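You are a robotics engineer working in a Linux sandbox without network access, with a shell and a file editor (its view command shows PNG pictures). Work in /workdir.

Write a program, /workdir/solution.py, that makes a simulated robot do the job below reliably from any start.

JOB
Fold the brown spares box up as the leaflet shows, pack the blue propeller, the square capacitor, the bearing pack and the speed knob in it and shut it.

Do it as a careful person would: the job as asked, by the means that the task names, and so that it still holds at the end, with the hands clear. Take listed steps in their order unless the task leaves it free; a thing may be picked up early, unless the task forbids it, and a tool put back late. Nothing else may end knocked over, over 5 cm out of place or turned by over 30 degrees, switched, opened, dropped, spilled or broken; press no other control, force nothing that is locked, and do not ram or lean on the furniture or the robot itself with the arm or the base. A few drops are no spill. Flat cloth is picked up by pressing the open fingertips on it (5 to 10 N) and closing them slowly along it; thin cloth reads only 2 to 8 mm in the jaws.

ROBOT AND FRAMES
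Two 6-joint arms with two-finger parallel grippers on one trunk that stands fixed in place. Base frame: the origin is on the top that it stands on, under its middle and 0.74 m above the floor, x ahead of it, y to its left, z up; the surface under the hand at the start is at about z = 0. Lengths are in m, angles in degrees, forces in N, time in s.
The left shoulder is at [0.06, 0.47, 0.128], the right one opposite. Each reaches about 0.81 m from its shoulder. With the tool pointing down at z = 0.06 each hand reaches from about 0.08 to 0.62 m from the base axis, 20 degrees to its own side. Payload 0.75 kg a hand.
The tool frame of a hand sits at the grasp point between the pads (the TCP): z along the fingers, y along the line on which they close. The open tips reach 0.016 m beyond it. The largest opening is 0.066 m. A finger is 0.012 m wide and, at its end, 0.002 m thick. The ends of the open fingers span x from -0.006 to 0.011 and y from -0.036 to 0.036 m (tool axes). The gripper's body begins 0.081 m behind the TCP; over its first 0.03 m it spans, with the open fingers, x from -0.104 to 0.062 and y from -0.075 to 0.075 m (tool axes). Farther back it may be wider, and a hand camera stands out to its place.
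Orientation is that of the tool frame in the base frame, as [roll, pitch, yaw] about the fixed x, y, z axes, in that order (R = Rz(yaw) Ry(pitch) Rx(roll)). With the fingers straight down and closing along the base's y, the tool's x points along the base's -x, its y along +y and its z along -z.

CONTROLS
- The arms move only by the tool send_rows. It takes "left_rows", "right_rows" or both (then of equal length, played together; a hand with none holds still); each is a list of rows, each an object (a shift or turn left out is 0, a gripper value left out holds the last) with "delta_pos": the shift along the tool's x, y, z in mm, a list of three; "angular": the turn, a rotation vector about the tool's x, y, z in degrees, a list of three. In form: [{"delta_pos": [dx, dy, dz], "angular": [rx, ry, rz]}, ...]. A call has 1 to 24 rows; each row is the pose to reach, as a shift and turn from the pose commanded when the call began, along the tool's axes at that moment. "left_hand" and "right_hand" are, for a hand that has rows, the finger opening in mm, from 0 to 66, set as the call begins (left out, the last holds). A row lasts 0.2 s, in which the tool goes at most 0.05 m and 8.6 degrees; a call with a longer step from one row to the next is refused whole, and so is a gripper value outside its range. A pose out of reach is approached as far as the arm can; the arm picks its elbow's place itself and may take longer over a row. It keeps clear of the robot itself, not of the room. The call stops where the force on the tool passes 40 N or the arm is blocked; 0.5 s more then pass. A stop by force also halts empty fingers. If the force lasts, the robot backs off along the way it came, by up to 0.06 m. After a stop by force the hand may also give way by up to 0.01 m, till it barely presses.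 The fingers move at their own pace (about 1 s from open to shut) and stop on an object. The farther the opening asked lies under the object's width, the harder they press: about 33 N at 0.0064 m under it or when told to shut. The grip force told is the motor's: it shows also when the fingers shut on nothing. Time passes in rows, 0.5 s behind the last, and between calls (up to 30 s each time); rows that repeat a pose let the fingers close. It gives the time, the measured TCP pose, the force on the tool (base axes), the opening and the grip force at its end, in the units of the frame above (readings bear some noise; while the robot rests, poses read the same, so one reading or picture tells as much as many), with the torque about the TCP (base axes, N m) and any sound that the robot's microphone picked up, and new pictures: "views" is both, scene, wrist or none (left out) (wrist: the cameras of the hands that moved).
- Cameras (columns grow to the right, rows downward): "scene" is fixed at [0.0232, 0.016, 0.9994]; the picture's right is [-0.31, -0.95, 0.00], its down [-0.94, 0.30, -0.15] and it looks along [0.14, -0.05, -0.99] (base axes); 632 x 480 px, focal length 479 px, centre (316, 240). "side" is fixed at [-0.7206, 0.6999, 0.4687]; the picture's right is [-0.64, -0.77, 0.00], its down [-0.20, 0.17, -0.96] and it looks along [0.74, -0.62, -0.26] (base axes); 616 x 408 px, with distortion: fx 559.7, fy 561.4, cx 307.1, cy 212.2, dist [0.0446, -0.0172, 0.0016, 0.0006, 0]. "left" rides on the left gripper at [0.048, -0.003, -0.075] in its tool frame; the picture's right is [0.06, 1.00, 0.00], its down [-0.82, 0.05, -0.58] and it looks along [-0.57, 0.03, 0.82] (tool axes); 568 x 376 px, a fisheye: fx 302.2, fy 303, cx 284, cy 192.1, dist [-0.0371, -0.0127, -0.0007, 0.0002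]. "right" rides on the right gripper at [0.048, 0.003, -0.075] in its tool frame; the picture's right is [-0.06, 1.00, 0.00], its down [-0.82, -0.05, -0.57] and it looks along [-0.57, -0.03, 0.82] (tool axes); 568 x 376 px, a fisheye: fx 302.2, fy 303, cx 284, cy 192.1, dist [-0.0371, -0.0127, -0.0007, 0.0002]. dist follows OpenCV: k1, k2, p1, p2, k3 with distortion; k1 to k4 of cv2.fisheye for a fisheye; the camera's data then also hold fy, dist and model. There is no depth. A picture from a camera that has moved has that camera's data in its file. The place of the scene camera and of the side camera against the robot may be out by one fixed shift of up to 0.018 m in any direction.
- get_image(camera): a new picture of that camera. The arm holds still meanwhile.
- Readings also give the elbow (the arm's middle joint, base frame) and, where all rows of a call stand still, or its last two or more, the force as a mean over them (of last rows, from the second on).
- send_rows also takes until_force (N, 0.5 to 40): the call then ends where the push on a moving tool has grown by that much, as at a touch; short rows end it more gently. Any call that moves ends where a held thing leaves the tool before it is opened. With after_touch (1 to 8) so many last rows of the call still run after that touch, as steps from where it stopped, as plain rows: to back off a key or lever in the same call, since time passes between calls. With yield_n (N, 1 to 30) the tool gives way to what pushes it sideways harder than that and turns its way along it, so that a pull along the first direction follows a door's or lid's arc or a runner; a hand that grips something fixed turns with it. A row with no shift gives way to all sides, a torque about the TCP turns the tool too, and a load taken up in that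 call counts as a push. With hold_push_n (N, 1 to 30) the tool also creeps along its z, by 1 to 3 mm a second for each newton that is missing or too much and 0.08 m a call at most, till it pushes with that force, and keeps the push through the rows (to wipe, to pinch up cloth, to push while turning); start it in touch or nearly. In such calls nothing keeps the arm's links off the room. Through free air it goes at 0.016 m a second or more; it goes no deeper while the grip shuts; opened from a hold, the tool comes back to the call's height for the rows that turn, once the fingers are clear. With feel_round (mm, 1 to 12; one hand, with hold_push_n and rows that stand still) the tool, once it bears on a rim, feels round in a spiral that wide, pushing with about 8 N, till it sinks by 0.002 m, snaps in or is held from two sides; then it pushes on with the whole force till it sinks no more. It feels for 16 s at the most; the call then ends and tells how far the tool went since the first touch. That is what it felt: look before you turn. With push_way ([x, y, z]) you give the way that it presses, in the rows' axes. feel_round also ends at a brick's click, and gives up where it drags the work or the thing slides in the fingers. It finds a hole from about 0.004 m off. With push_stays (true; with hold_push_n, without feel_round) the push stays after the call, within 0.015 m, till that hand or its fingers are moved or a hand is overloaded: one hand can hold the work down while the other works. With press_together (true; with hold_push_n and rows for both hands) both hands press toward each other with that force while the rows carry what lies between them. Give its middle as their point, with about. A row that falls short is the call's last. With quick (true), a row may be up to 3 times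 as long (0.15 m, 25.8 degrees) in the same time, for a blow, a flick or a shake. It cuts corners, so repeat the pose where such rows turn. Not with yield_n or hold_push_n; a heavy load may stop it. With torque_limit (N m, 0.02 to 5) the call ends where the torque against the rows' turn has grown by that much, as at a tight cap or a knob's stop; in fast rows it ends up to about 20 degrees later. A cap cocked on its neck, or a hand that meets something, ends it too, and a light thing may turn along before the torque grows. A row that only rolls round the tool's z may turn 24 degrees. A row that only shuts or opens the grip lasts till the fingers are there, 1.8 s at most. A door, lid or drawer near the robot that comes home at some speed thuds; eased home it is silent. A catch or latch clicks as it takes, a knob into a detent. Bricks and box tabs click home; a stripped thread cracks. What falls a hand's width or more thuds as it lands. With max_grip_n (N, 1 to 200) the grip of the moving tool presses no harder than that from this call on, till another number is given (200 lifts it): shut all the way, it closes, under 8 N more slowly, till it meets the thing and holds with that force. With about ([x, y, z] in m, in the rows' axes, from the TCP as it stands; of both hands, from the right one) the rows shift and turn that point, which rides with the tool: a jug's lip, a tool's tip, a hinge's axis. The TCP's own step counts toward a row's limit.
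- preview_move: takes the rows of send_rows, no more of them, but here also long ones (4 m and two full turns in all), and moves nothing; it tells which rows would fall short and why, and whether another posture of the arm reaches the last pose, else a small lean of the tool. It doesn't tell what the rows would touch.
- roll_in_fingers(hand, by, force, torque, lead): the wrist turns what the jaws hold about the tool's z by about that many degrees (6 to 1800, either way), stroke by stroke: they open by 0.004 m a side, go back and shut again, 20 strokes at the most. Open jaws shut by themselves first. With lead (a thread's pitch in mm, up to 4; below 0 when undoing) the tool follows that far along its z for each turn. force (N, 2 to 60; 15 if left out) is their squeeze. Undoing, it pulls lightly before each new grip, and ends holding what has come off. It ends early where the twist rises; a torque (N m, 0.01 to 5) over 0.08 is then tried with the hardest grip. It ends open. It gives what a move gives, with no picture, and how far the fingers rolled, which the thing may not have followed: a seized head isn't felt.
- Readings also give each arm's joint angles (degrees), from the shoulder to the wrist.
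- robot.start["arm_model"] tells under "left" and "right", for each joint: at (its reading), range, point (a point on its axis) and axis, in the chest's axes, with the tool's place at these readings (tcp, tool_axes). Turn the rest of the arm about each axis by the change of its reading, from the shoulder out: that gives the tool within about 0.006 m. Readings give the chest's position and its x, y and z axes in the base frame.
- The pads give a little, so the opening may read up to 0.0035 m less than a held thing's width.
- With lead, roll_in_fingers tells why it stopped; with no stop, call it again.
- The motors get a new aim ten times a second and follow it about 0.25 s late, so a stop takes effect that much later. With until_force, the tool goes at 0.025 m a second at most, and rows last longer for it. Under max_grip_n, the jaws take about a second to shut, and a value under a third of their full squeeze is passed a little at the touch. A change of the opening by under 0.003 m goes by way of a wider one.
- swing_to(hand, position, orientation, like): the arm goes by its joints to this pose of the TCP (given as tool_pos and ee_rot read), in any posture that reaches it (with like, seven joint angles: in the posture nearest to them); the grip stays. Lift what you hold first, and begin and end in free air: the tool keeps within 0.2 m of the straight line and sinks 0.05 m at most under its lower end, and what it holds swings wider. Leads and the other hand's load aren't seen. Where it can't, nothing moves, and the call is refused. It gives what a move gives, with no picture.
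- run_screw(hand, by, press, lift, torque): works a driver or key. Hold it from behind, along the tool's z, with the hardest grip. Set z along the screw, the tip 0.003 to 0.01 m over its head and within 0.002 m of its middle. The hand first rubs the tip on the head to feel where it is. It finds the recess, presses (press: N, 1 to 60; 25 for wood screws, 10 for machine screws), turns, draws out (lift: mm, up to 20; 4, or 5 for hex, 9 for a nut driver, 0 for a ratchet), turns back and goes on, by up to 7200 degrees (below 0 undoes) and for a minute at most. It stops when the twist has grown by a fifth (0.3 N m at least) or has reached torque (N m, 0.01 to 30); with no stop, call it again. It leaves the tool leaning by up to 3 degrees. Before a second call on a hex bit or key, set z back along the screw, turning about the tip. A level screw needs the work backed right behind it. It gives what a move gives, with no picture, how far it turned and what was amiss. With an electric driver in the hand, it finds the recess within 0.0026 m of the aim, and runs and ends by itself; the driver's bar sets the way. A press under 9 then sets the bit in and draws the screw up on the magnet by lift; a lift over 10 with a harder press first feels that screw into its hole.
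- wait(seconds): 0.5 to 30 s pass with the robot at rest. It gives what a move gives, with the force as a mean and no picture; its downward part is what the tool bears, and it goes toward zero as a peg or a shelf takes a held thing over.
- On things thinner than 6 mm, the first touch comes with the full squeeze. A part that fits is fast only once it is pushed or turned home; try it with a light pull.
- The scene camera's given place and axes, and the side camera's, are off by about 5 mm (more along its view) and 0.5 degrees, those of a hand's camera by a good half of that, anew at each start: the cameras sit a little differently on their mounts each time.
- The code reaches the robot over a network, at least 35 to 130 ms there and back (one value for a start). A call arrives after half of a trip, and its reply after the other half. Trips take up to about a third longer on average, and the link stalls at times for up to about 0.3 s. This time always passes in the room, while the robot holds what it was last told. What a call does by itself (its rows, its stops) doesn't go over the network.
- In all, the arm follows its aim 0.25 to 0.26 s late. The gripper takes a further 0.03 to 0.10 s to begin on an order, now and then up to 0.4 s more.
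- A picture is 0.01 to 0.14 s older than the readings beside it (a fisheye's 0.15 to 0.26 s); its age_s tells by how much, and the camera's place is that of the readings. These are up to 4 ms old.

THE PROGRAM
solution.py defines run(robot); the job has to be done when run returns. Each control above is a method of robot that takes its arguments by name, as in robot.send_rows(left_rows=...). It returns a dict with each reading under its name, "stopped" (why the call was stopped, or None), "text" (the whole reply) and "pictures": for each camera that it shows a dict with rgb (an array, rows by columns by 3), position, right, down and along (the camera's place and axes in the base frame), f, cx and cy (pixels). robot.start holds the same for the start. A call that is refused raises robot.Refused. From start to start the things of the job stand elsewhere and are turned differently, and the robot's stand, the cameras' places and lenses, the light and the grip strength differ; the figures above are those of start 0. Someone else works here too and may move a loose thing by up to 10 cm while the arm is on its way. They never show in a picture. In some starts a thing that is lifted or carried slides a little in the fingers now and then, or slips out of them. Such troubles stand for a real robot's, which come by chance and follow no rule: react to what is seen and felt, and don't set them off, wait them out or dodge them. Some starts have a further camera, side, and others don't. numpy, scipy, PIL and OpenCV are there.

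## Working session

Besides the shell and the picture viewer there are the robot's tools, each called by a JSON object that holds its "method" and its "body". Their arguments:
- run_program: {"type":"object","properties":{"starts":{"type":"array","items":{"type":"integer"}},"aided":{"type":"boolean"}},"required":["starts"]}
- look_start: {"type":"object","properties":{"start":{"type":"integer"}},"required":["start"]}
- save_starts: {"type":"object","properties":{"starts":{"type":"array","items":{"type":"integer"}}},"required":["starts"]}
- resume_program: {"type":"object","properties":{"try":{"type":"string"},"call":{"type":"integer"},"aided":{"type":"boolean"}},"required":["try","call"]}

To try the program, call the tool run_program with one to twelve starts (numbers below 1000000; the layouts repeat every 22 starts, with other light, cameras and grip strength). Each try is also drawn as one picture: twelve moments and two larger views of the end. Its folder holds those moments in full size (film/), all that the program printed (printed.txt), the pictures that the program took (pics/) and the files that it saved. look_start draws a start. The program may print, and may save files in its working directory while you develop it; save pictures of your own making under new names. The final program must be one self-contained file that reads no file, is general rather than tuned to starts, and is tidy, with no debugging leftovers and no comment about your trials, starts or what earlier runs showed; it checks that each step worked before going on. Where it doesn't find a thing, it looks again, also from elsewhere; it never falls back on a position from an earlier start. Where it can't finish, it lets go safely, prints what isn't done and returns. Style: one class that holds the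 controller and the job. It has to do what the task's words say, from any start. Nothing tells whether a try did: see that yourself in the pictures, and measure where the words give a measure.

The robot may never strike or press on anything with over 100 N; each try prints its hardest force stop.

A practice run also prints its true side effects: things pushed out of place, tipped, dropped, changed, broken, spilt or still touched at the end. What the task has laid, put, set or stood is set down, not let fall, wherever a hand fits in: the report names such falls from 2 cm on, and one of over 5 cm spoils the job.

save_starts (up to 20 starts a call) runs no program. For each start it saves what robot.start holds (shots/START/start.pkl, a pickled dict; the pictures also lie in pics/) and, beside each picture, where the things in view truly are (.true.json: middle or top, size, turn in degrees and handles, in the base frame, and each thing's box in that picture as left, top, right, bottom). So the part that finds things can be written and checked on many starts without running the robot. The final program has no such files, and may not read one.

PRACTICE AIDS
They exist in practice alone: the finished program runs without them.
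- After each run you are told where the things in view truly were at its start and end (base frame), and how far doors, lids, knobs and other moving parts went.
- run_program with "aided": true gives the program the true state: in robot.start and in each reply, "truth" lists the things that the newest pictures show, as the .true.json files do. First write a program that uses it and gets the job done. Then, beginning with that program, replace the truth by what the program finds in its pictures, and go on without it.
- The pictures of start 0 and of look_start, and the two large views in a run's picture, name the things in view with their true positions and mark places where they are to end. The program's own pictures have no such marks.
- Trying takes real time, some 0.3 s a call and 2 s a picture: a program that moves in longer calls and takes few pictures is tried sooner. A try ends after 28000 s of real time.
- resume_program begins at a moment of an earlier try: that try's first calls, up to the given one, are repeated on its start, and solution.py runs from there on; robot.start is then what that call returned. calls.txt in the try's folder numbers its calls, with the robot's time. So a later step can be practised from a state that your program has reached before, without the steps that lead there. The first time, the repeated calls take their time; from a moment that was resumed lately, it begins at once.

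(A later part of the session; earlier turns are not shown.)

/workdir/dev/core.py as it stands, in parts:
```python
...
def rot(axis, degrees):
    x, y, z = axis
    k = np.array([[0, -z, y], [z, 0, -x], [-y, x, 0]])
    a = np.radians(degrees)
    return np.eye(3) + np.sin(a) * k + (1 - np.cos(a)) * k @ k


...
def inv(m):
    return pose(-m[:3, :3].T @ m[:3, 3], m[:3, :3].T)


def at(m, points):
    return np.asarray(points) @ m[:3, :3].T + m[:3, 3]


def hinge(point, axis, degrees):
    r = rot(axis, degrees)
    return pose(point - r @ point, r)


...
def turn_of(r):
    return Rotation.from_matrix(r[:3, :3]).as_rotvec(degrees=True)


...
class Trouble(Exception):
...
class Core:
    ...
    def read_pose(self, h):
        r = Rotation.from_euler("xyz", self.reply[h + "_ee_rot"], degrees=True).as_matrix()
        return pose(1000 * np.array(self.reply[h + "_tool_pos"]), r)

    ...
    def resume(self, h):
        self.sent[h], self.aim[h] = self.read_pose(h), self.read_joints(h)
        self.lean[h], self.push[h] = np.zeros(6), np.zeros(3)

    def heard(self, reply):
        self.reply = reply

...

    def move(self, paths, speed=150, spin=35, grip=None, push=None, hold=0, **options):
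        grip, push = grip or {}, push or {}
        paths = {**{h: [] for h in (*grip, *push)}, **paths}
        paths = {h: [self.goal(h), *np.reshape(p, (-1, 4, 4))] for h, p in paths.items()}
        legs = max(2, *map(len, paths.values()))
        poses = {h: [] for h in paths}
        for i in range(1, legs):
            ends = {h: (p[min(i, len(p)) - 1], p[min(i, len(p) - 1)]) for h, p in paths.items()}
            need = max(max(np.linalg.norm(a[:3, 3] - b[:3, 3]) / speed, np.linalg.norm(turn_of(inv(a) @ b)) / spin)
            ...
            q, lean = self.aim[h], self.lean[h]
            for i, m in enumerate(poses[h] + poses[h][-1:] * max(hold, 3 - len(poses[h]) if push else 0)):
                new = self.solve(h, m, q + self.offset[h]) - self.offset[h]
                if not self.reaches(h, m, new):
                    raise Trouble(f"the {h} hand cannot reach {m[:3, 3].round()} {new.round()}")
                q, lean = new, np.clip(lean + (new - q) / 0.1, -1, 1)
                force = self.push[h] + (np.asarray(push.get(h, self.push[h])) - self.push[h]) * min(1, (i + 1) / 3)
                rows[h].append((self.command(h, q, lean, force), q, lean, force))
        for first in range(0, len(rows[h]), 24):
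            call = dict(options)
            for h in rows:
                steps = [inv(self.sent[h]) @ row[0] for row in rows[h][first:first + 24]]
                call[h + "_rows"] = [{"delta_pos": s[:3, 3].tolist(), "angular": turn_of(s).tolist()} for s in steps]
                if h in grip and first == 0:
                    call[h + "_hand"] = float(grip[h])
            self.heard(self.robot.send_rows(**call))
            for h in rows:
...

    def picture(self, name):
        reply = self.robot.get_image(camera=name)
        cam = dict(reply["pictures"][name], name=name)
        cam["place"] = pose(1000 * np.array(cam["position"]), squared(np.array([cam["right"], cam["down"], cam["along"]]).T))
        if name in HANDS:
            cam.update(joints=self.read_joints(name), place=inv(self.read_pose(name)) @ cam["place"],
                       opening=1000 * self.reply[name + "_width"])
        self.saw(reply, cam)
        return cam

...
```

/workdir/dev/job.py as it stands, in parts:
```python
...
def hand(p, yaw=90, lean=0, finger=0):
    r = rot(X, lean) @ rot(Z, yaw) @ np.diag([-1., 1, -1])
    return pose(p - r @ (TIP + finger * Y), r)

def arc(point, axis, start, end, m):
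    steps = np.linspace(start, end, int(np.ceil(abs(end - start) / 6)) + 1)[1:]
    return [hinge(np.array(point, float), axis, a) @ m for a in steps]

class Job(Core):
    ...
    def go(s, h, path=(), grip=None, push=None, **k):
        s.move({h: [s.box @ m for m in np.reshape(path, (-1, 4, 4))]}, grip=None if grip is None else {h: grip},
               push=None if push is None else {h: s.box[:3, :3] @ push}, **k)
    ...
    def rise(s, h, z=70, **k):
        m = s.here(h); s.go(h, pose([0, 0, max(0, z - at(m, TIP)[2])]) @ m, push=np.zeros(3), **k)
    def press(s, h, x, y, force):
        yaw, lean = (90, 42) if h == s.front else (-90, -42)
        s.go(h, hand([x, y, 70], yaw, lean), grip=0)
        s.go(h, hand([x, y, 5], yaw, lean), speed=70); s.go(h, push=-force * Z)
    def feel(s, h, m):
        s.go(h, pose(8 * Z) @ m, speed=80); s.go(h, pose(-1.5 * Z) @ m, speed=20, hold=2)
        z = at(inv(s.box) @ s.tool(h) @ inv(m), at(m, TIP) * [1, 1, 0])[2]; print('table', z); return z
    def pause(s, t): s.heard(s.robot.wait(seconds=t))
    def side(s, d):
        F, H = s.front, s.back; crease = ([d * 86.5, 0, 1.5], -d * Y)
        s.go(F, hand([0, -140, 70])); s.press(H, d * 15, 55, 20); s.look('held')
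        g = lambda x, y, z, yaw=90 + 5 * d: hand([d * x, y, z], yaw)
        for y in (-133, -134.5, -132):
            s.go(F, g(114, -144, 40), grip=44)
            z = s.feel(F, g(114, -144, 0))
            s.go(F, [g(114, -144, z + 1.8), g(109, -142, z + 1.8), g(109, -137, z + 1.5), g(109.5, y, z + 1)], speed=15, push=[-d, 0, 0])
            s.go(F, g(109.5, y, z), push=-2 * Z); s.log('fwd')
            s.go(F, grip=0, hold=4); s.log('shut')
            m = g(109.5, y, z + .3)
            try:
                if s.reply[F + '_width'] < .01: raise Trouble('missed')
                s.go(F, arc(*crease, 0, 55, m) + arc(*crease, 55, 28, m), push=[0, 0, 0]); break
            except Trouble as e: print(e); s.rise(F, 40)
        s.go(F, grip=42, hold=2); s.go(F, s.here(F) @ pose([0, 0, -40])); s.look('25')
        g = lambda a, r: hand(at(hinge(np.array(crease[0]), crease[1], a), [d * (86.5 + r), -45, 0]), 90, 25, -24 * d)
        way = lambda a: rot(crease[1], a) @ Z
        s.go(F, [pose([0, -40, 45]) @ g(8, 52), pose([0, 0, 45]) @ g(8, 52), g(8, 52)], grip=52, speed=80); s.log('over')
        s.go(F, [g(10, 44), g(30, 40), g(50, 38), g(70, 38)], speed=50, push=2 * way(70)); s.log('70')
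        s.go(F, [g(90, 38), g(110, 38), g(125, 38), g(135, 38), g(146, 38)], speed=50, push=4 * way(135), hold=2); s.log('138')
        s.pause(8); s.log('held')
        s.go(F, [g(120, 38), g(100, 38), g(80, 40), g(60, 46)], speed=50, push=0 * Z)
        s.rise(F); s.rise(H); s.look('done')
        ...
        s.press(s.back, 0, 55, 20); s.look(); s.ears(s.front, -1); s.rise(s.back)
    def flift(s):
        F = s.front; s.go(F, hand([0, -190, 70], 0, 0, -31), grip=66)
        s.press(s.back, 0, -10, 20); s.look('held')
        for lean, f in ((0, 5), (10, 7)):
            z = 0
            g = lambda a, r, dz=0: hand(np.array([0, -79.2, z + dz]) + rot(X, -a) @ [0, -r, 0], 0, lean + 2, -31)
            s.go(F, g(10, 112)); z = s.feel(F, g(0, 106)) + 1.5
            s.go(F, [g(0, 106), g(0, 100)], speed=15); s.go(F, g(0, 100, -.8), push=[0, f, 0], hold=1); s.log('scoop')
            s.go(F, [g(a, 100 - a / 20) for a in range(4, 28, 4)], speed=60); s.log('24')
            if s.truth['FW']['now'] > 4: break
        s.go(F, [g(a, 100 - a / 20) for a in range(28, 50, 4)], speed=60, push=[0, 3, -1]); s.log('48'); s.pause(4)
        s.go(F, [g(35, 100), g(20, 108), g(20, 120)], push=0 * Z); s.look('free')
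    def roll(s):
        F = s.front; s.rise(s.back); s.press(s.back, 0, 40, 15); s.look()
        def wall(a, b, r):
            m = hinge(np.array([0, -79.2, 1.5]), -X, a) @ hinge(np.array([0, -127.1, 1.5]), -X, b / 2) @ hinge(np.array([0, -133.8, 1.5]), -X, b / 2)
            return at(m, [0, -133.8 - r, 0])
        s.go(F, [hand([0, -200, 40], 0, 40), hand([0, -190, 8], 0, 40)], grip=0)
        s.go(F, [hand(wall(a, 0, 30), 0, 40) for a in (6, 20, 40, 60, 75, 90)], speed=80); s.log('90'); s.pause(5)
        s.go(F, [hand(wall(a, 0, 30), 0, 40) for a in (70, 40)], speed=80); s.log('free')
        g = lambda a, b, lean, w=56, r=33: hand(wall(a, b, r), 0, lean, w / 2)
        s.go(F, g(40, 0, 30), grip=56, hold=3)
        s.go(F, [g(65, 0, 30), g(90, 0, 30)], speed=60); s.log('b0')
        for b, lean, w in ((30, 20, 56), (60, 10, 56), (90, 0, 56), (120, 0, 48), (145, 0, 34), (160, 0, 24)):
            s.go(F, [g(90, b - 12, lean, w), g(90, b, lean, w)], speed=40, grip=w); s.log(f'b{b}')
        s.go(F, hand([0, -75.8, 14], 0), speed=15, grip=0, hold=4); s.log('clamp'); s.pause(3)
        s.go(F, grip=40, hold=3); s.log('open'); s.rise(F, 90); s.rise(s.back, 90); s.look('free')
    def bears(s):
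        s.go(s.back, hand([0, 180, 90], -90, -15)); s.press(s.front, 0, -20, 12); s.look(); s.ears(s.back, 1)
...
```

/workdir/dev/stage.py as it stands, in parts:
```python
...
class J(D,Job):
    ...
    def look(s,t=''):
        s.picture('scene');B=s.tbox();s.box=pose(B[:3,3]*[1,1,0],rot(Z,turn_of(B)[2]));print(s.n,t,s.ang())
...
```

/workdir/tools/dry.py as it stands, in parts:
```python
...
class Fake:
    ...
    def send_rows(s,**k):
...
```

```bash
cd /workdir && python3 - <<'E'
p='dev/job.py';s=open(p).read()
s=s.replace("yaw, lean = (90, 42) if h == s.front else (-90, -42)","yaw, lean = (0, 40) if h == s.front else (0, -40)")
open(p,'w').write(s)
E
tools/s "'far','near','fears','flift','roll','bears','blift',after='prep'"; tools/s "'fears','flift',after='near'"
```

```text
CLOSE arms/post/table [ 6.1 73.9 44.9] [('bears', 93), ('ears', 61)]
CLOSE arms/post/table [17.  83.  44.9] [('bears', 93), ('ears', 62)]
dry ok
dry ok
```

{"method": "resume_program", "body": {"try": "027_start2", "call": 93, "aided": true}}

```text
start 2: the program ran to its end; ended at 223 s after 64 calls; force stops 0; side effects: spares box is still touched; picture: runs/028_start2/film.png
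truly, at the start (base frame, m): brown spares box middle [0.233, -0.007, 0.002], turned -15.0 degrees; blue propeller middle [0.119, -0.202, 0.011], turned 91.0 degrees; brown spares box inside top [0.233, -0.006, 0.003], turned -15.0 degrees; square capacitor middle [0.235, -0.353, 0.009], turned -11.0 degrees; bearing pack middle [0.166, -0.294, 0.009], turned 126.0 degrees; speed knob middle [0.279, -0.294, 0.009], turned 113.0 degrees; brown spares box lid flap middle [0.307, 0.278, 0.002], turned to 0.0 degrees (shut 90.0, open 0.0); brown spares box inner wall middle [0.193, -0.16, 0.002], turned to -0.0 degrees (shut 90.0, open 0.0); brown spares box right front ear middle [0.313, -0.137, 0.002], turned to -0.0 degrees (shut 90.0, open 0.0); brown spares box wall top middle [0.2, -0.134, 0.002], turned to -0.0 degrees (shut 90.0, open 0.0); brown spares box front wall middle [0.206, -0.107, 0.002], turned to -0.0 degrees (shut 90.0, open 0.0); brown spares box lid middle [0.283, 0.188, 0.002], turned to -0.0 degrees (shut 90.0, open 0.0); brown spares box right lid wing middle [0.381, 0.165, 0.002], turned to 0.0 degrees (shut 90.0, open 0.0); brown spares box left lid wing middle [0.187, 0.216, 0.002], turned to 0.0 degrees (shut 90.0, open 0.0)
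truly, at the end (base frame, m): brown spares box middle [0.186, -0.011, 0.002], turned -1.0 degrees; blue propeller middle [0.329, -0.391, 0.015], turned 89.0 degrees; brown spares box inside top [0.186, -0.009, 0.003], turned -1.0 degrees; square capacitor middle [0.298, -0.423, 0.009], turned -16.0 degrees; bearing pack middle [0.169, -0.297, 0.009], turned 127.0 degrees; speed knob middle [0.279, -0.294, 0.009], turned 113.0 degrees; brown spares box inner wall middle [0.183, -0.168, 0.003], turned to 1.0 degrees (shut 90.0, open 0.0); brown spares box wall top middle [0.184, -0.141, 0.002], turned to 0.9 degrees (shut 90.0, open 0.0); brown spares box right side middle [0.276, -0.012, 0.026], turned to 83.1 degrees (shut 90.0, open 0.0); brown spares box front wall middle [0.184, -0.114, 0.002], turned to 0.2 degrees (shut 90.0, open 0.0); brown spares box left side middle [0.097, -0.009, 0.025], turned to 82.7 degrees (shut 90.0, open 0.0); brown spares box right front ear middle [0.245, -0.088, 0.029], turned to 88.5 degrees (shut 90.0, open 0.0); brown spares box left front ear middle [0.124, -0.086, 0.029], turned to 88.9 degrees (shut 90.0, open 0.0); brown spares box back wall middle [0.188, 0.092, 0.002], turned to 0.1 degrees (shut 90.0, open 0.0); brown spares box right back ear middle [0.278, 0.09, 0.025], turned to -0.4 degrees (shut 90.0, open 0.0); brown spares box left back ear middle [0.098, 0.094, 0.025], turned to -0.5 degrees (shut 90.0, open 0.0)
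truly, parts that move: brown spares box lid flap turns from 90 (shut) to 0 (open) degrees: 0 at the start, 0 to 0 on the way, 0 at the end; brown spares box inner wall turns from 90 (shut) to 0 (open) degrees: -0 at the start, -0 to 1.2 on the way, 1 at the end; brown spares box right front ear turns from 90 (shut) to 0 (open) degrees: -0 at the start, -0.5 to 149.8 on the way, 88.5 at the end; brown spares box wall top turns from 90 (shut) to 0 (open) degrees: -0 at the start, -0 to 1 on the way, 0.9 at the end; brown spares box front wall turns from 90 (shut) to 0 (open) degrees: -0 at the start, -0.1 to 0.2 on the way, 0.2 at the end; brown spares box lid turns from 90 (shut) to 0 (open) degrees: -0 at the start, -0.2 to -0 on the way, -0.2 at the end; brown spares box right lid wing turns from 90 (shut) to 0 (open) degrees: 0 at the start, 0 to 0 on the way, 0 at the end; brown spares box left lid wing turns from 90 (shut) to 0 (open) degrees: 0 at the start, 0 to 0.2 on the way, 0.2 at the end
```

```bash
cd /workdir && tools/o
```

```text
== 028_start2
97  box [187.9 -16.5  -1. ] -1.5 t0 RS=83 LS=82
103 t=144 grip r tip [  80.4 -107.7   30.6] err [-0.3 -0.   0. ] F [3.3 6.  0. ] w 1.9 box [187.9 -16.3  -1. ] -1.5 t0 RFE=11 RS=90 LS=82
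106 t=150 150 r tip [ 71.5 -49.7  30.5] err [ 0.3 -2.3 -0.1] F [-3.3 -8.2 -0.3] w 1.9 box [187.9 -16.2  -1. ] -1.5 t0 RFE=149 RS=90 LS=82
111 free box [188.2 -16.   -1. ] -1.3 t0 RFE=89 RS=83 LS=82
117 t=171 grip r tip [ -78.3 -114.8   30.2] err [ 1.  -0.6 -0.4] F [-2.3 -4.1  0.3] w 1.9 box [188.1 -15.8   0. ] -1.3 t0 RFE=89? RS=83 LFE=13 LS=89
120 t=176 150 r tip [-66.  -38.7  30.2] err [ 1.9  3.  -0.4] F [ 0.3  1.  -1.5] w 1.9 box [188.2 -15.8  -1. ] -1.3 t0 RFE=89 RS=83 LFE=150 LS=88
125 free box [188.  -15.8  -1. ] -1.2 t0 RFE=89 RS=83 LFE=89 LS=83
== DONE fears at call 126
131 held box [186.4 -11.1   0. ] -1.1 t0 RFE=88 RS=83 LFE=89 LS=83
table 0.46221754977982665
138 t=203 scoop r tip [   2.5 -146.5    3.5] err [-0.8  1.7  0.6] F [-1.1 -7.5 -0.1] w 66.0 box [186.4 -11.    0. ] -1.0 t0 RFE=88 RS=83 LFE=89 LS=83
141 t=205 24 r tip [   1.3 -132.5   46.9] err [-2.   6.   3.1] F [-0.1 -0.8 -3.9] w 65.7 box [186.4 -11.    0. ] -1.0 t0 RFE=88 RS=83 LFE=89 LS=83
table 2.0602252645791586
148 t=212 scoop r tip [   1.9 -141.1   14. ] err [-1.4  7.9  4.2] F [-1.1 -3.  -0.4] w 65.7 box [186.4 -10.8   0. ] -1.1 t0 RFE=88 RS=83 LFE=89 LS=83
151 t=214 24 r tip [   2.2 -131.6   55.9] err [-1.1  7.7  5.1] F [ 0.7  0.3 -3.6] w 65.7 box [186.4 -10.8   0. ] -1.1 t0 RFE=88 RS=83 LFE=89 LS=83
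154 t=216 48 r tip [   2.  -111.5   83.7] err [-1.3  2.8  0.5] F [-1.5 -5.1 -0.5] w 65.7 box [186.4 -10.8   0. ] -1.1 t0 RFE=88 RS=83 LFE=89 LS=83
157 free box [186.4 -10.8   0. ] -1.0 t0 RFE=88 RS=83 LFE=89 LS=83
== DONE flift at call 157
03:20:00
```

```bash
cd /workdir && ls runs/028*/pics | grep right.png | tr '\n' ' '; tools/v -l 5 -c 100,0,468,260 -s 1.1 -n 3 right
```

```text
127_right.png 130_right.png 142_right.png 145_right.png 164_right.png 167_right.png 174_right.png 177_right.png 180_right.png /workdir/runs/028_start2 5 (572, 1215, 3)
```

View /workdir/view/a.png

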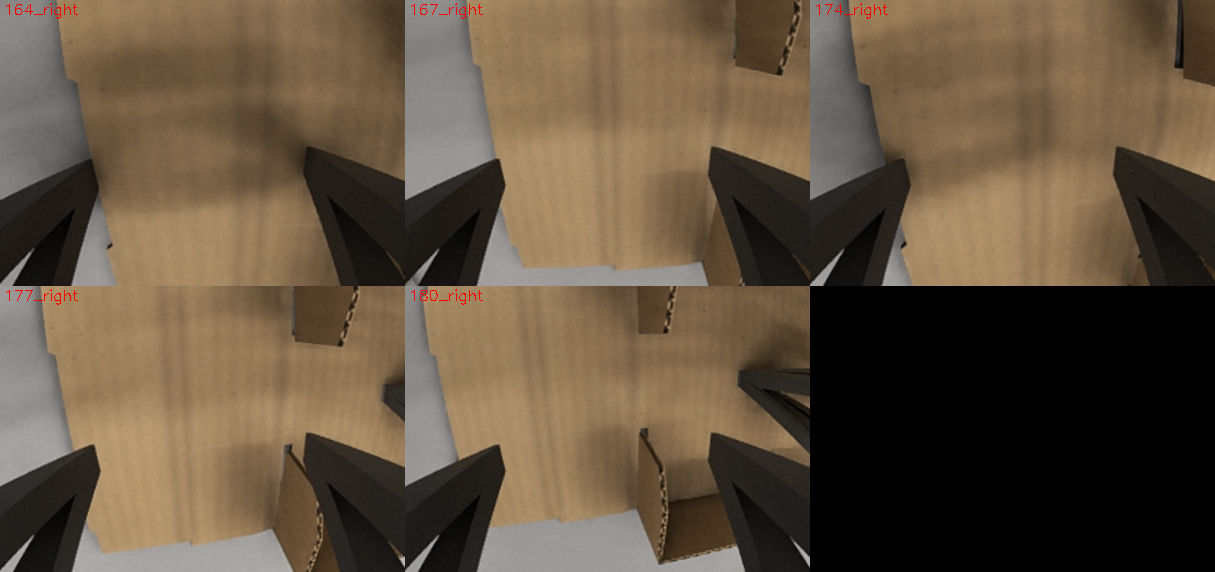

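```bash
cd /workdir && python3 - <<'E'
p='dev/job.py';s=open(p).read()
a=s.index("    def flift(s):");b=s.index("    def roll(s):")
s=s[:a]+'''    def flift(s):
        F = s.front; s.go(F, hand([0, -190, 70], 0, 0, -25), grip=50)
        s.press(s.back, 0, -10, 22); s.look('held')
        for lean, f in ((10, 7), (20, 11)):
            z = 0
            g = lambda a, r, dz=0: hand(np.array([0, -79.2, z + dz]) + rot(X, -a) @ [0, -r, 0], 0, lean, -25)
            s.go(F, g(10, 112), push=0 * Z); z = s.feel(F, g(0, 103))
            s.go(F, g(0, 100), push=[0, f, -3], speed=5, hold=1); s.log('scoop')
            s.go(F, g(3, 100), push=[0, f, 1]); s.log('3')
            s.go(F, g(8, 100), push=[0, f, 1]); s.log('8')
            s.go(F, [g(a, 100 - a / 20) for a in range(12, 28, 4)], speed=60, push=[0, f, -1]); s.log('24')
            if s.truth['FW']['now'] > 4: break
        s.go(F, [g(a, 100 - a / 20) for a in range(28, 50, 4)], speed=60, push=[0, 4, -2]); s.log('48'); s.pause(4)
        s.go(F, [g(35, 100), g(20, 108), g(20, 120)], push=0 * Z); s.look('free')
'''+s[b:]
open(p,'w').write(s)
E
tools/s "'flift',after='fears'"
```

```text
dry ok
```

{"method": "resume_program", "body": {"try": "028_start2", "call": 126, "aided": true}}

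```text
start 2: the program ran to its end; ended at 216 s after 26 calls; force stops 0; side effects: spares box is still touched; picture: runs/029_start2/film.png
truly, at the start (base frame, m): brown spares box middle [0.233, -0.007, 0.002], turned -15.0 degrees; blue propeller middle [0.119, -0.202, 0.011], turned 91.0 degrees; brown spares box inside top [0.233, -0.006, 0.003], turned -15.0 degrees; square capacitor middle [0.235, -0.353, 0.009], turned -11.0 degrees; bearing pack middle [0.166, -0.294, 0.009], turned 126.0 degrees; speed knob middle [0.279, -0.294, 0.009], turned 113.0 degrees; brown spares box lid flap middle [0.307, 0.278, 0.002], turned to 0.0 degrees (shut 90.0, open 0.0); brown spares box inner wall middle [0.193, -0.16, 0.002], turned to -0.0 degrees (shut 90.0, open 0.0); brown spares box right front ear middle [0.313, -0.137, 0.002], turned to -0.0 degrees (shut 90.0, open 0.0); brown spares box wall top middle [0.2, -0.134, 0.002], turned to -0.0 degrees (shut 90.0, open 0.0); brown spares box front wall middle [0.206, -0.107, 0.002], turned to -0.0 degrees (shut 90.0, open 0.0); brown spares box lid middle [0.283, 0.188, 0.002], turned to -0.0 degrees (shut 90.0, open 0.0); brown spares box right lid wing middle [0.381, 0.165, 0.002], turned to 0.0 degrees (shut 90.0, open 0.0); brown spares box left lid wing middle [0.187, 0.216, 0.002], turned to 0.0 degrees (shut 90.0, open 0.0)
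truly, at the end (base frame, m): brown spares box middle [0.186, -0.011, 0.001], turned -1.0 degrees; blue propeller middle [0.329, -0.391, 0.015], turned 89.0 degrees; brown spares box inside top [0.186, -0.009, 0.003], turned -1.0 degrees; square capacitor middle [0.298, -0.423, 0.009], turned -16.0 degrees; bearing pack middle [0.169, -0.297, 0.009], turned 127.0 degrees; speed knob middle [0.279, -0.294, 0.009], turned 113.0 degrees; brown spares box inner wall middle [0.183, -0.166, 0.021], turned to 0.6 degrees (shut 90.0, open 0.0); brown spares box wall top middle [0.184, -0.14, 0.014], turned to 0.4 degrees (shut 90.0, open 0.0); brown spares box right side middle [0.276, -0.012, 0.025], turned to 83.1 degrees (shut 90.0, open 0.0); brown spares box front wall middle [0.184, -0.113, 0.007], turned to 14.1 degrees (shut 90.0, open 0.0); brown spares box left side middle [0.097, -0.009, 0.025], turned to 82.7 degrees (shut 90.0, open 0.0); brown spares box right front ear middle [0.245, -0.088, 0.029], turned to 88.5 degrees (shut 90.0, open 0.0); brown spares box left front ear middle [0.124, -0.086, 0.029], turned to 88.9 degrees (shut 90.0, open 0.0); brown spares box back wall middle [0.188, 0.093, 0.002], turned to 0.1 degrees (shut 90.0, open 0.0); brown spares box right back ear middle [0.278, 0.091, 0.025], turned to -0.4 degrees (shut 90.0, open 0.0); brown spares box left back ear middle [0.098, 0.094, 0.025], turned to -0.5 degrees (shut 90.0, open 0.0)
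truly, parts that move: brown spares box lid flap turns from 90 (shut) to 0 (open) degrees: 0 at the start, 0 to 0 on the way, 0 at the end; brown spares box inner wall turns from 90 (shut) to 0 (open) degrees: -0 at the start, -0 to 13.6 on the way, 0.6 at the end; brown spares box right front ear turns from 90 (shut) to 0 (open) degrees: -0 at the start, -0.5 to 149.8 on the way, 88.5 at the end; brown spares box wall top turns from 90 (shut) to 0 (open) degrees: -0 at the start, -0 to 14.8 on the way, 0.4 at the end; brown spares box front wall turns from 90 (shut) to 0 (open) degrees: -0 at the start, -0 to 33.7 on the way, 14.1 at the end; brown spares box lid turns from 90 (shut) to 0 (open) degrees: -0 at the start, -0.2 to -0 on the way, -0.2 at the end; brown spares box right lid wing turns from 90 (shut) to 0 (open) degrees: 0 at the start, 0 to 0 on the way, 0 at the end; brown spares box left lid wing turns from 90 (shut) to 0 (open) degrees: 0 at the start, 0 to 0 on the way, 0 at the end
```

```bash
cd /workdir && tools/o
```

```text
== 029_start2
131 held box [186.3 -10.9  -1. ] -1.0 t0 RFE=88 RS=83 LFE=89 LS=83
table 0.2440754641677504
137 t=202 scoop r tip [   2.3 -154.5    5.1] err [-1.   0.2 -0. ] F [-1.2 -9.5  1.8] w 50.8 box [186.4 -10.8   0. ] -1.1 t0 RFE=88 RS=83 LFE=89 LS=83
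140 t=204 3 r tip [   2.6 -153.7   11.3] err [-0.7  0.8  0.9] F [ 0.1 -7.8 -3. ] w 51.7 box [186.4 -10.8  -1. ] -1.0 t0 RFE=88 FW=3 RS=83 LFE=89 LS=83
143 t=206 8 r tip [   2.4 -153.2   19.8] err [-0.9  0.5  0.7] F [ 0.9 -8.3 -4.7] w 51.2 box [186.3 -10.7  -1. ] -1.0 t0 IW=3 RFE=88 WT=4 FW=5 RS=83 LFE=89 LS=83
146 t=207 24 r tip [   2.5 -145.1   44.5] err [-0.8 -0.2 -0.9] F [ 0.4 -7.9 -2.4] w 51.2 box [186.3 -10.7  -1. ] -1.0 t0 IW=11 RFE=88 WT=12 FW=12 RS=83 LFE=89 LS=83
149 t=210 48 r tip [   2.9 -121.4   77. ] err [-0.4 -1.4 -0.7] F [ -1.6 -10.1   2.7] w 50.8 box [186.4 -10.7  -1. ] -1.0 t0 IW=14 RFE=88 WT=15 FW=33 RS=83 LFE=89 LS=83
152 free box [186.3 -10.6  -1. ] -1.0 t0 RFE=88 FW=14 RS=83 LFE=89 LS=83
== DONE flift at call 152
03:22:45
```

```bash
cd /workdir
tools/s "'roll',after='flift'"
```

```text
dry ok
```

{"method": "resume_program", "body": {"try": "029_start2", "call": 152, "aided": true}}

```text
start 2: the program ran to its end; ended at 249 s after 33 calls; force stops 0; side effects: spares box is still touched; spares box front is still touched; spares box inner is still touched; picture: runs/030_start2/film.png
truly, at the start (base frame, m): brown spares box middle [0.233, -0.007, 0.002], turned -15.0 degrees; blue propeller middle [0.119, -0.202, 0.011], turned 91.0 degrees; brown spares box inside top [0.233, -0.006, 0.003], turned -15.0 degrees; square capacitor middle [0.235, -0.353, 0.009], turned -11.0 degrees; bearing pack middle [0.166, -0.294, 0.009], turned 126.0 degrees; speed knob middle [0.279, -0.294, 0.009], turned 113.0 degrees; brown spares box lid flap middle [0.307, 0.278, 0.002], turned to 0.0 degrees (shut 90.0, open 0.0); brown spares box inner wall middle [0.193, -0.16, 0.002], turned to -0.0 degrees (shut 90.0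, open 0.0); brown spares box right front ear middle [0.313, -0.137, 0.002], turned to -0.0 degrees (shut 90.0, open 0.0); brown spares box wall top middle [0.2, -0.134, 0.002], turned to -0.0 degrees (shut 90.0, open 0.0); brown spares box front wall middle [0.206, -0.107, 0.002], turned to -0.0 degrees (shut 90.0, open 0.0); brown spares box lid middle [0.283, 0.188, 0.002], turned to -0.0 degrees (shut 90.0, open 0.0); brown spares box right lid wing middle [0.381, 0.165, 0.002], turned to 0.0 degrees (shut 90.0, open 0.0); brown spares box left lid wing middle [0.187, 0.216, 0.002], turned to 0.0 degrees (shut 90.0, open 0.0)
truly, at the end (base frame, m): brown spares box middle [0.183, -0.005, 0.002], turned -1.0 degrees; blue propeller middle [0.329, -0.391, 0.015], turned 89.0 degrees; brown spares box inside top [0.183, -0.003, 0.003], turned -1.0 degrees; square capacitor middle [0.298, -0.423, 0.009], turned -16.0 degrees; bearing pack middle [0.169, -0.297, 0.009], turned 127.0 degrees; speed knob middle [0.279, -0.294, 0.009], turned 113.0 degrees; brown spares box wall top middle [0.182, -0.08, 0.049], turned to 97.6 degrees (shut 90.0, open 0.0); brown spares box inner wall middle [0.182, -0.06, 0.032], turned to 37.1 degrees (shut 90.0, open 0.0); brown spares box front wall middle [0.181, -0.083, 0.026], turned to 90.5 degrees (shut 90.0, open 0.0); brown spares box back wall middle [0.185, 0.099, 0.002], turned to 0.1 degrees (shut 90.0, open 0.0); brown spares box right front ear middle [0.239, -0.081, 0.025], turned to 90.9 degrees (shut 90.0, open 0.0); brown spares box left front ear middle [0.124, -0.079, 0.025], turned to 91.1 degrees (shut 90.0, open 0.0); brown spares box right side middle [0.269, -0.006, 0.026], turned to 90.2 degrees (shut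 90.0, open 0.0); brown spares box right back ear middle [0.272, 0.097, 0.025], turned to -0.4 degrees (shut 90.0, open 0.0); brown spares box left side middle [0.097, -0.003, 0.026], turned to 90.3 degrees (shut 90.0, open 0.0); brown spares box left back ear middle [0.098, 0.1, 0.025], turned to -0.5 degrees (shut 90.0, open 0.0)
truly, parts that move: brown spares box lid flap turns from 90 (shut) to 0 (open) degrees: 0 at the start, 0 to 0 on the way, 0 at the end; brown spares box inner wall turns from 90 (shut) to 0 (open) degrees: -0 at the start, -0 to 37.1 on the way, 37.1 at the end; brown spares box right front ear turns from 90 (shut) to 0 (open) degrees: -0 at the start, -0 to 109.3 on the way, 90.9 at the end; brown spares box wall top turns from 90 (shut) to 0 (open) degrees: -0 at the start, -0 to 97.7 on the way, 97.6 at the end; brown spares box front wall turns from 90 (shut) to 0 (open) degrees: -0 at the start, -0 to 92.4 on the way, 90.5 at the end; brown spares box lid turns from 90 (shut) to 0 (open) degrees: -0 at the start, -0 to -0 on the way, -0 at the end; brown spares box right lid wing turns from 90 (shut) to 0 (open) degrees: 0 at the start, 0 to 0 on the way, 0 at the end; brown spares box left lid wing turns from 90 (shut) to 0 (open) degrees: 0 at the start, 0 to 0 on the way, 0 at the end
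```

```bash
cd /workdir && tools/o
```

```text
== 030_start2
157  box [183.   -5.2   0. ] -1.1 t0 RFE=88 FW=14 RS=83 LFE=89 LS=83
161 t=227 90 r tip [  3.9 -82.5  85.5] err [ 0.6 -1.5 -1.1] F [-1.  -6.3 -0.7] w 0.0 box [183.   -4.7  -1. ] -1.1 t0 IW=6 RFE=89 WT=7 FW=84 RS=83 LFE=89 LS=83
165 t=235 free r tip [   3.3 -144.6   55.6] err [-0.   0.7  0.4] F [ 1.8  4.3 -0.5] w 0.0 box [183.   -4.6  -1. ] -1.1 t0 RFE=89 FW=47 RS=83 LFE=89 LS=83
169 t=239 b0 r tip [   4.1 -106.8   74.2] err [ 0.8 -1.5 -1.4] F [-1.2 -5.7 -1.8] w 55.8 box [183.   -4.7  -1. ] -1.1 t0 IW=2 RFE=89 WT=3 FW=88 RS=83 LFE=89 LS=83
172 t=240 b30 r tip [  4.4 -90.2  76.3] err [ 1.1 -1.4  0.1] F [-1.2 -8.   0.6] w 55.6 box [183.2  -4.6  -1. ] -1.0 t0 IW=11 RFE=106 WT=13 FW=92 RS=83 LFE=105 LS=82
175 t=242 b60 r tip [  4.6 -76.4  70.8] err [ 1.3 -0.7  2. ] F [-1.2 -7.1  2.1] w 55.6 box [183.2  -4.6  -1. ] -1.0 t0 IW=13 RFE=109 WT=39 FW=92 RS=83 LFE=108 LS=82
178 t=244 b90 r tip [  4.5 -69.3  60.9] err [1.2 0.2 4.7] F [ 1.2 -3.2  7.3] w 55.9 box [183.2  -4.5  -1. ] -1.0 t0 IW=17 RFE=104 WT=60 FW=92 RS=83 LFE=104 LS=83
181 t=245 b120 r tip [  4.6 -64.4  46.6] err [1.3 3.7 8.4] F [-0.2  0.7 11.8] w 47.5 box [183.1  -4.5  -1. ] -1.0 t0 IW=24 RFE=102 WT=76 FW=91 RS=88 LFE=103 LS=89
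184 t=246 b145 r tip [  4.6 -64.4  34.8] err [1.3 5.3 9. ] F [0.7 5.8 5.9] w 34.0 box [183.1  -4.4  -1. ] -1.0 t0 IW=25 RFE=92 WT=98 FW=90 RS=90 LFE=92 LS=90
   TEXT 185 ['stopped in row 2 (right hand): the held thing left the tool; the commanded pose is now the measured one'] [-1.0, 1.4, 2.8] [-0.7, -0.1, 2.8]
^^^^^^^^^^^^^^^^^^^^^^^^^^^^^^^^^^^^^^^^^^^^^^^^^^^
  File "/workdir/dev/job.py", line 15, in go
    s.move({h: [s.box @ m for m in np.reshape(path, (-1, 4, 4))]}, grip=None if grip is None else {h: grip},
    ~~~~~~^^^^^^^^^^^^^^^^^^^^^^^^^^^^^^^^^^^^^^^^^^^^^^^^^^^^^^^^^^^^^^^^^^^^^^^^^^^^^^^^^^^^^^^^^^^^^^^^^^
           push=None if push is None else {h: s.box[:3, :3] @ push}, **k)
           ^^^^^^^^^^^^^^^^^^^^^^^^^^^^^^^^^^^^^^^^^^^^^^^^^^^^^^^^^^^^^^
  File "/workdir/dev/core.py", line 210, in move
    raise Trouble(self.reply["stopped"] or "a pose was out of reach")
core.Trouble: stopped in row 2 (right hand): the held thing left the tool; the commanded pose is now the measured one

03:24:37
```

```bash
cd /workdir && python3 - <<'E'
p='dev/core.py';s=open(p).read()
a=s.index("        for first in range(0, len(rows[h]), 24):");b=s.index("    def picture(self, name):")
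s=s[:a]+'''        first, count = 0, len(rows[h])
        while first < count:
            call = dict(options)
            for h in rows:
                steps = [inv(self.sent[h]) @ row[0] for row in rows[h][first:first + 24]]
                call[h + "_rows"] = [{"delta_pos": s[:3, 3].tolist(), "angular": turn_of(s).tolist()} for s in steps]
                if h in grip and first == 0:
                    call[h + "_hand"] = float(grip[h])
            self.heard(self.robot.send_rows(**call))
            for h in rows:
                self.sent[h], self.aim[h], self.lean[h], self.push[h] = rows[h][first:first + 24][-1]
            stop = self.reply["stopped"]
            if stop and "left the tool" in stop and not carrying:
                first += int(re.search(r"row (\\d+)", stop + " row 24")[1])
                self.sent.update({h: self.read_pose(h) for h in rows})
                first = min(first, count - 1)
            elif stop or "out of reach" in self.reply["text"]:
                for h in rows:
                    self.resume(h)
                raise Trouble(stop or "a pose was out of reach")
            else:
                first += 24

'''+s[b:]
s=s.replace("push=None, hold=0, **options):","push=None, hold=0, carrying=False, **options):")
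open(p,'w').write(s)
p='dev/job.py';s=open(p).read()
s=s.replace("arc(*crease, 55, 28, m), push=[0, 0, 0])","arc(*crease, 55, 28, m), push=[0, 0, 0], carrying=True)")
open(p,'w').write(s)
E
tools/s "'roll',after='flift'"; tools/v -l 6 -s .7 -n 3 right
```

```text
dry ok
/workdir/runs/030_start2 6 (526, 1194, 3)
```

View /workdir/view/a.png

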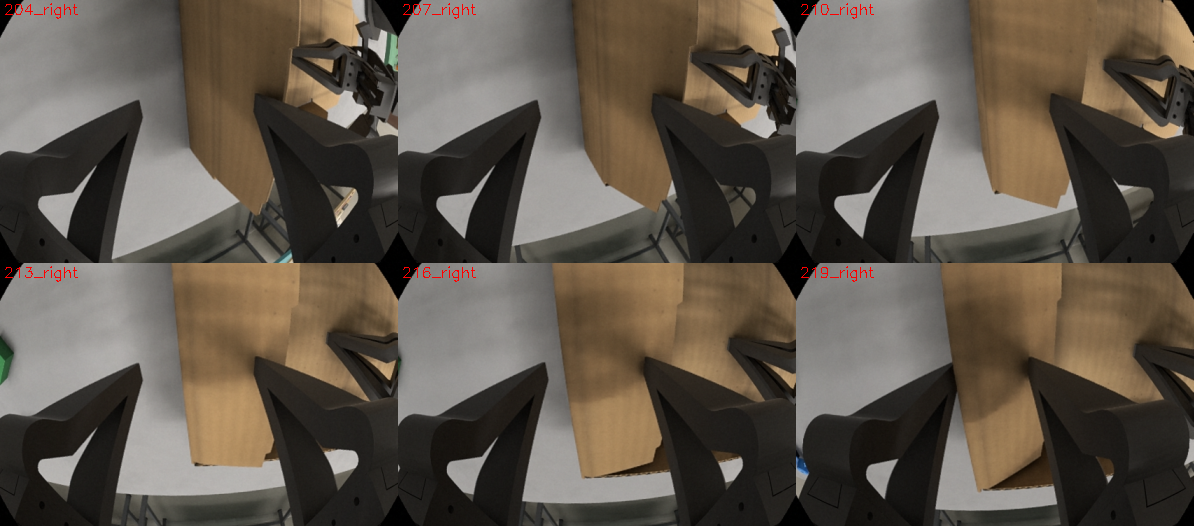

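{"method": "resume_program", "body": {"try": "029_start2", "call": 152, "aided": true}}

```text
start 2: the program ran to its end; ended at 261 s after 46 calls; force stops 0; side effects: none; picture: runs/031_start2/film.png
truly, at the start (base frame, m): brown spares box middle [0.233, -0.007, 0.002], turned -15.0 degrees; blue propeller middle [0.119, -0.202, 0.011], turned 91.0 degrees; brown spares box inside top [0.233, -0.006, 0.003], turned -15.0 degrees; square capacitor middle [0.235, -0.353, 0.009], turned -11.0 degrees; bearing pack middle [0.166, -0.294, 0.009], turned 126.0 degrees; speed knob middle [0.279, -0.294, 0.009], turned 113.0 degrees; brown spares box lid flap middle [0.307, 0.278, 0.002], turned to 0.0 degrees (shut 90.0, open 0.0); brown spares box inner wall middle [0.193, -0.16, 0.002], turned to -0.0 degrees (shut 90.0, open 0.0); brown spares box right front ear middle [0.313, -0.137, 0.002], turned to -0.0 degrees (shut 90.0, open 0.0); brown spares box wall top middle [0.2, -0.134, 0.002], turned to -0.0 degrees (shut 90.0, open 0.0); brown spares box front wall middle [0.206, -0.107, 0.002], turned to -0.0 degrees (shut 90.0, open 0.0); brown spares box lid middle [0.283, 0.188, 0.002], turned to -0.0 degrees (shut 90.0, open 0.0); brown spares box right lid wing middle [0.381, 0.165, 0.002], turned to 0.0 degrees (shut 90.0, open 0.0); brown spares box left lid wing middle [0.187, 0.216, 0.002], turned to 0.0 degrees (shut 90.0, open 0.0)
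truly, at the end (base frame, m): brown spares box middle [0.183, -0.004, 0.002], turned -1.0 degrees; blue propeller middle [0.329, -0.391, 0.015], turned 89.0 degrees; brown spares box inside top [0.183, -0.002, 0.003], turned -1.0 degrees; square capacitor middle [0.298, -0.423, 0.009], turned -16.0 degrees; bearing pack middle [0.169, -0.297, 0.009], turned 127.0 degrees; speed knob middle [0.279, -0.294, 0.009], turned 113.0 degrees; brown spares box inner wall middle [0.182, -0.092, 0.061], turned to 32.8 degrees (shut 90.0, open 0.0); brown spares box wall top middle [0.182, -0.111, 0.043], turned to 56.6 degrees (shut 90.0, open 0.0); brown spares box front wall middle [0.182, -0.098, 0.021], turned to 52.1 degrees (shut 90.0, open 0.0); brown spares box right front ear middle [0.243, -0.081, 0.029], turned to 88.6 degrees (shut 90.0, open 0.0); brown spares box left front ear middle [0.122, -0.08, 0.029], turned to 88.4 degrees (shut 90.0, open 0.0); brown spares box right side middle [0.273, -0.005, 0.026], turned to 83.2 degrees (shut 90.0, open 0.0); brown spares box back wall middle [0.185, 0.099, 0.002], turned to 0.0 degrees (shut 90.0, open 0.0); brown spares box right back ear middle [0.274, 0.097, 0.025], turned to -0.4 degrees (shut 90.0, open 0.0); brown spares box left side middle [0.094, -0.003, 0.026], turned to 82.8 degrees (shut 90.0, open 0.0); brown spares box left back ear middle [0.095, 0.1, 0.025], turned to -0.5 degrees (shut 90.0, open 0.0)
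truly, parts that move: brown spares box lid flap turns from 90 (shut) to 0 (open) degrees: 0 at the start, 0 to 0 on the way, 0 at the end; brown spares box inner wall turns from 90 (shut) to 0 (open) degrees: -0 at the start, -0 to 60.1 on the way, 32.8 at the end; brown spares box right front ear turns from 90 (shut) to 0 (open) degrees: -0 at the start, -0 to 109.5 on the way, 88.6 at the end; brown spares box wall top turns from 90 (shut) to 0 (open) degrees: -0 at the start, -0 to 98.1 on the way, 56.6 at the end; brown spares box front wall turns from 90 (shut) to 0 (open) degrees: -0 at the start, -0 to 92.4 on the way, 52.1 at the end; brown spares box lid turns from 90 (shut) to 0 (open) degrees: -0 at the start, -0 to -0 on the way, -0 at the end; brown spares box right lid wing turns from 90 (shut) to 0 (open) degrees: 0 at the start, 0 to 0 on the way, 0 at the end; brown spares box left lid wing turns from 90 (shut) to 0 (open) degrees: 0 at the start, 0 to 0 on the way, 0 at the end
```

```bash
cd /workdir && tools/o 9
```

```text
== 031_start2
178 t=244 b90 r tip [  4.8 -69.3  60.1] err [1.5 0.1 3.9] F [ 0.3 -3.2  6.6] w 56.3 box [183.5  -4.7  -1. ] -1.0 t0 IW=15 RFE=104 WT=63 FW=92 RS=84 LFE=104 LS=83
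181 t=245 b120 r tip [  4.5 -64.5  46.2] err [1.2 3.5 8.1] F [ 0.3 -0.5 11.6] w 47.9 box [183.4  -4.6  -1. ] -1.0 t0 IW=20 RFE=102 WT=80 FW=91 RS=89 LFE=103 LS=90
184 t=247 b145 r tip [  4.5 -64.3  35.6] err [1.2 5.3 9.7] F [0.4 5.6 5.3] w 34.0 box [183.4  -4.6  -1. ] -1.0 t0 IW=23 RFE=92 WT=98 FW=89 RS=91 LFE=93 LS=91
   TEXT 185 ['stopped in row 2 (right hand): the held thing left the tool; the commanded pose is now the measured one'] [-0.8, 1.1, 2.8] [0.1, 0.8, 1.9]
188 t=249 b160 r tip [  4.9 -67.3  32.5] err [ 1.6  4.6 11.8] F [-1.3  2.7  0.5] w 25.3 box [183.4  -4.7   0. ] -1.0 t0 IW=39 RFE=91 WT=98 FW=90 RS=91 LFE=92 LS=91
191 t=252 clamp r tip [  5.4 -71.7  32.5] err [ 2.1  4.1 17.9] F [-0.7 -1.7  8.7] w 15.4 box [183.7  -4.3   0. ] -0.9 t0 IW=60 RFE=90 WT=97 FW=90 RS=91 LFE=90 LS=91
195 t=258 open r tip [  6.3 -69.   32.4] err [ 3.   6.8 17.8] F [-0.6  1.   4.2] w 40.4 box [183.7  -4.2   0. ] -0.8 t0 IW=45 RFE=89 WT=86 FW=87 RS=89 LFE=89 LS=89
198 free box [183.5  -4.    0. ] -0.8 t0 IW=33 RFE=89 WT=57 FW=52 RS=83 LFE=88 LS=83
== DONE roll at call 198
03:26:21
```

```bash
cd /workdir && python3 - <<'E'
p='dev/job.py';s=open(p).read()
a=s.index("    def roll(s):");b=s.index("    def bears(s):")
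s=s[:a]+'''    def roll(s):
        F = s.front; s.rise(s.back); s.press(s.back, 0, 40, 20); s.look()
        def wall(a, b):
            top = min(95, max(b / 2, .9 * b - 12))
            return hinge(np.array([0, -79.2, 1.5]), -X, a) @ hinge(np.array([0, -127.1, 1.5]), -X, top) @ hinge(np.array([0, -133.8, 1.5]), -X, b - top)
        spot = lambda a, b: at(wall(a, b), [0, -170, 0])
        s.go(F, [hand([0, -200, 40], 0, 40), hand([0, -190, 8], 0, 40)], grip=0)
        s.go(F, [hand(spot(a, 0), 0, 40) for a in (6, 20, 40, 60, 75, 90)], speed=80); s.pause(5)
        s.go(F, [hand(spot(a, 0), 0, 40) for a in (70, 40)], speed=80)
        s.go(F, hand(spot(40, 0), 0, 30, 28), grip=56, hold=3)
        s.go(F, [hand(spot(a, 0), 0, 30, 28) for a in (65, 90)], speed=60); s.log('b0')
        for b, lean in ((30, 20), (60, 10), (90, 0), (120, -4)):
            s.go(F, [hand(spot(90, c), 0, lean, 28) for c in (b - 15, b)], speed=40, push=6 * wall(90, b)[:3, 2]); s.log(f'b{b}')
        for b in (130, 140, 150, 160):
            p = spot(90, b); w = p[1] + 81
            s.go(F, hand(p, 0, -4, w / 2), speed=40, grip=w, push=[0, 2, 7 * wall(90, b)[2, 2]]); s.log(f'b{b}')
        s.go(F, hand([0, -75.8, 13], 0, -2), speed=30, grip=0, hold=4, push=0 * Z); s.log('clamp'); s.pause(3)
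        s.go(F, grip=40, hold=3); s.log('open'); s.rise(F, 90); s.rise(s.back, 90); s.look('free')
'''+s[b:]
open(p,'w').write(s)
E
tools/s "'roll',after='flift'"
```

```text
dry ok
```

{"method": "resume_program", "body": {"try": "029_start2", "call": 152, "aided": true}}

```text
start 2: the program ran to its end; ended at 265 s after 49 calls; force stops 0; side effects: none; picture: runs/032_start2/film.png
truly, at the start (base frame, m): brown spares box middle [0.233, -0.007, 0.002], turned -15.0 degrees; blue propeller middle [0.119, -0.202, 0.011], turned 91.0 degrees; brown spares box inside top [0.233, -0.006, 0.003], turned -15.0 degrees; square capacitor middle [0.235, -0.353, 0.009], turned -11.0 degrees; bearing pack middle [0.166, -0.294, 0.009], turned 126.0 degrees; speed knob middle [0.279, -0.294, 0.009], turned 113.0 degrees; brown spares box lid flap middle [0.307, 0.278, 0.002], turned to 0.0 degrees (shut 90.0, open 0.0); brown spares box inner wall middle [0.193, -0.16, 0.002], turned to -0.0 degrees (shut 90.0, open 0.0); brown spares box right front ear middle [0.313, -0.137, 0.002], turned to -0.0 degrees (shut 90.0, open 0.0); brown spares box wall top middle [0.2, -0.134, 0.002], turned to -0.0 degrees (shut 90.0, open 0.0); brown spares box front wall middle [0.206, -0.107, 0.002], turned to -0.0 degrees (shut 90.0, open 0.0); brown spares box lid middle [0.283, 0.188, 0.002], turned to -0.0 degrees (shut 90.0, open 0.0); brown spares box right lid wing middle [0.381, 0.165, 0.002], turned to 0.0 degrees (shut 90.0, open 0.0); brown spares box left lid wing middle [0.187, 0.216, 0.002], turned to 0.0 degrees (shut 90.0, open 0.0)
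truly, at the end (base frame, m): brown spares box middle [0.183, -0.014, 0.002], turned 0.0 degrees; blue propeller middle [0.329, -0.391, 0.015], turned 89.0 degrees; brown spares box inside top [0.183, -0.012, 0.003], turned 0.0 degrees; square capacitor middle [0.298, -0.423, 0.009], turned -16.0 degrees; bearing pack middle [0.169, -0.297, 0.009], turned 127.0 degrees; speed knob middle [0.279, -0.294, 0.009], turned 113.0 degrees; brown spares box inner wall middle [0.183, -0.098, 0.054], turned to 52.4 degrees (shut 90.0, open 0.0); brown spares box wall top middle [0.182, -0.121, 0.043], turned to 56.1 degrees (shut 90.0, open 0.0); brown spares box front wall middle [0.183, -0.108, 0.021], turned to 52.0 degrees (shut 90.0, open 0.0); brown spares box right front ear middle [0.243, -0.091, 0.029], turned to 87.9 degrees (shut 90.0, open 0.0); brown spares box left front ear middle [0.122, -0.091, 0.029], turned to 87.7 degrees (shut 90.0, open 0.0); brown spares box right side middle [0.272, -0.014, 0.026], turned to 83.2 degrees (shut 90.0, open 0.0); brown spares box left side middle [0.093, -0.014, 0.026], turned to 82.9 degrees (shut 90.0, open 0.0); brown spares box back wall middle [0.183, 0.089, 0.002], turned to -0.1 degrees (shut 90.0, open 0.0); brown spares box right back ear middle [0.273, 0.089, 0.025], turned to -0.4 degrees (shut 90.0, open 0.0); brown spares box left back ear middle [0.093, 0.089, 0.025], turned to -0.4 degrees (shut 90.0, open 0.0)
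truly, parts that move: brown spares box lid flap turns from 90 (shut) to 0 (open) degrees: 0 at the start, 0 to 0 on the way, 0 at the end; brown spares box inner wall turns from 90 (shut) to 0 (open) degrees: -0 at the start, -0 to 94 on the way, 52.4 at the end; brown spares box right front ear turns from 90 (shut) to 0 (open) degrees: -0 at the start, -0 to 108 on the way, 87.9 at the end; brown spares box wall top turns from 90 (shut) to 0 (open) degrees: -0 at the start, -0 to 98.7 on the way, 56.1 at the end; brown spares box front wall turns from 90 (shut) to 0 (open) degrees: -0 at the start, -0 to 92.3 on the way, 52 at the end; brown spares box lid turns from 90 (shut) to 0 (open) degrees: -0 at the start, -0 to -0 on the way, -0 at the end; brown spares box right lid wing turns from 90 (shut) to 0 (open) degrees: 0 at the start, 0 to 0 on the way, 0 at the end; brown spares box left lid wing turns from 90 (shut) to 0 (open) degrees: 0 at the start, 0 to 0 on the way, 0 at the end
```

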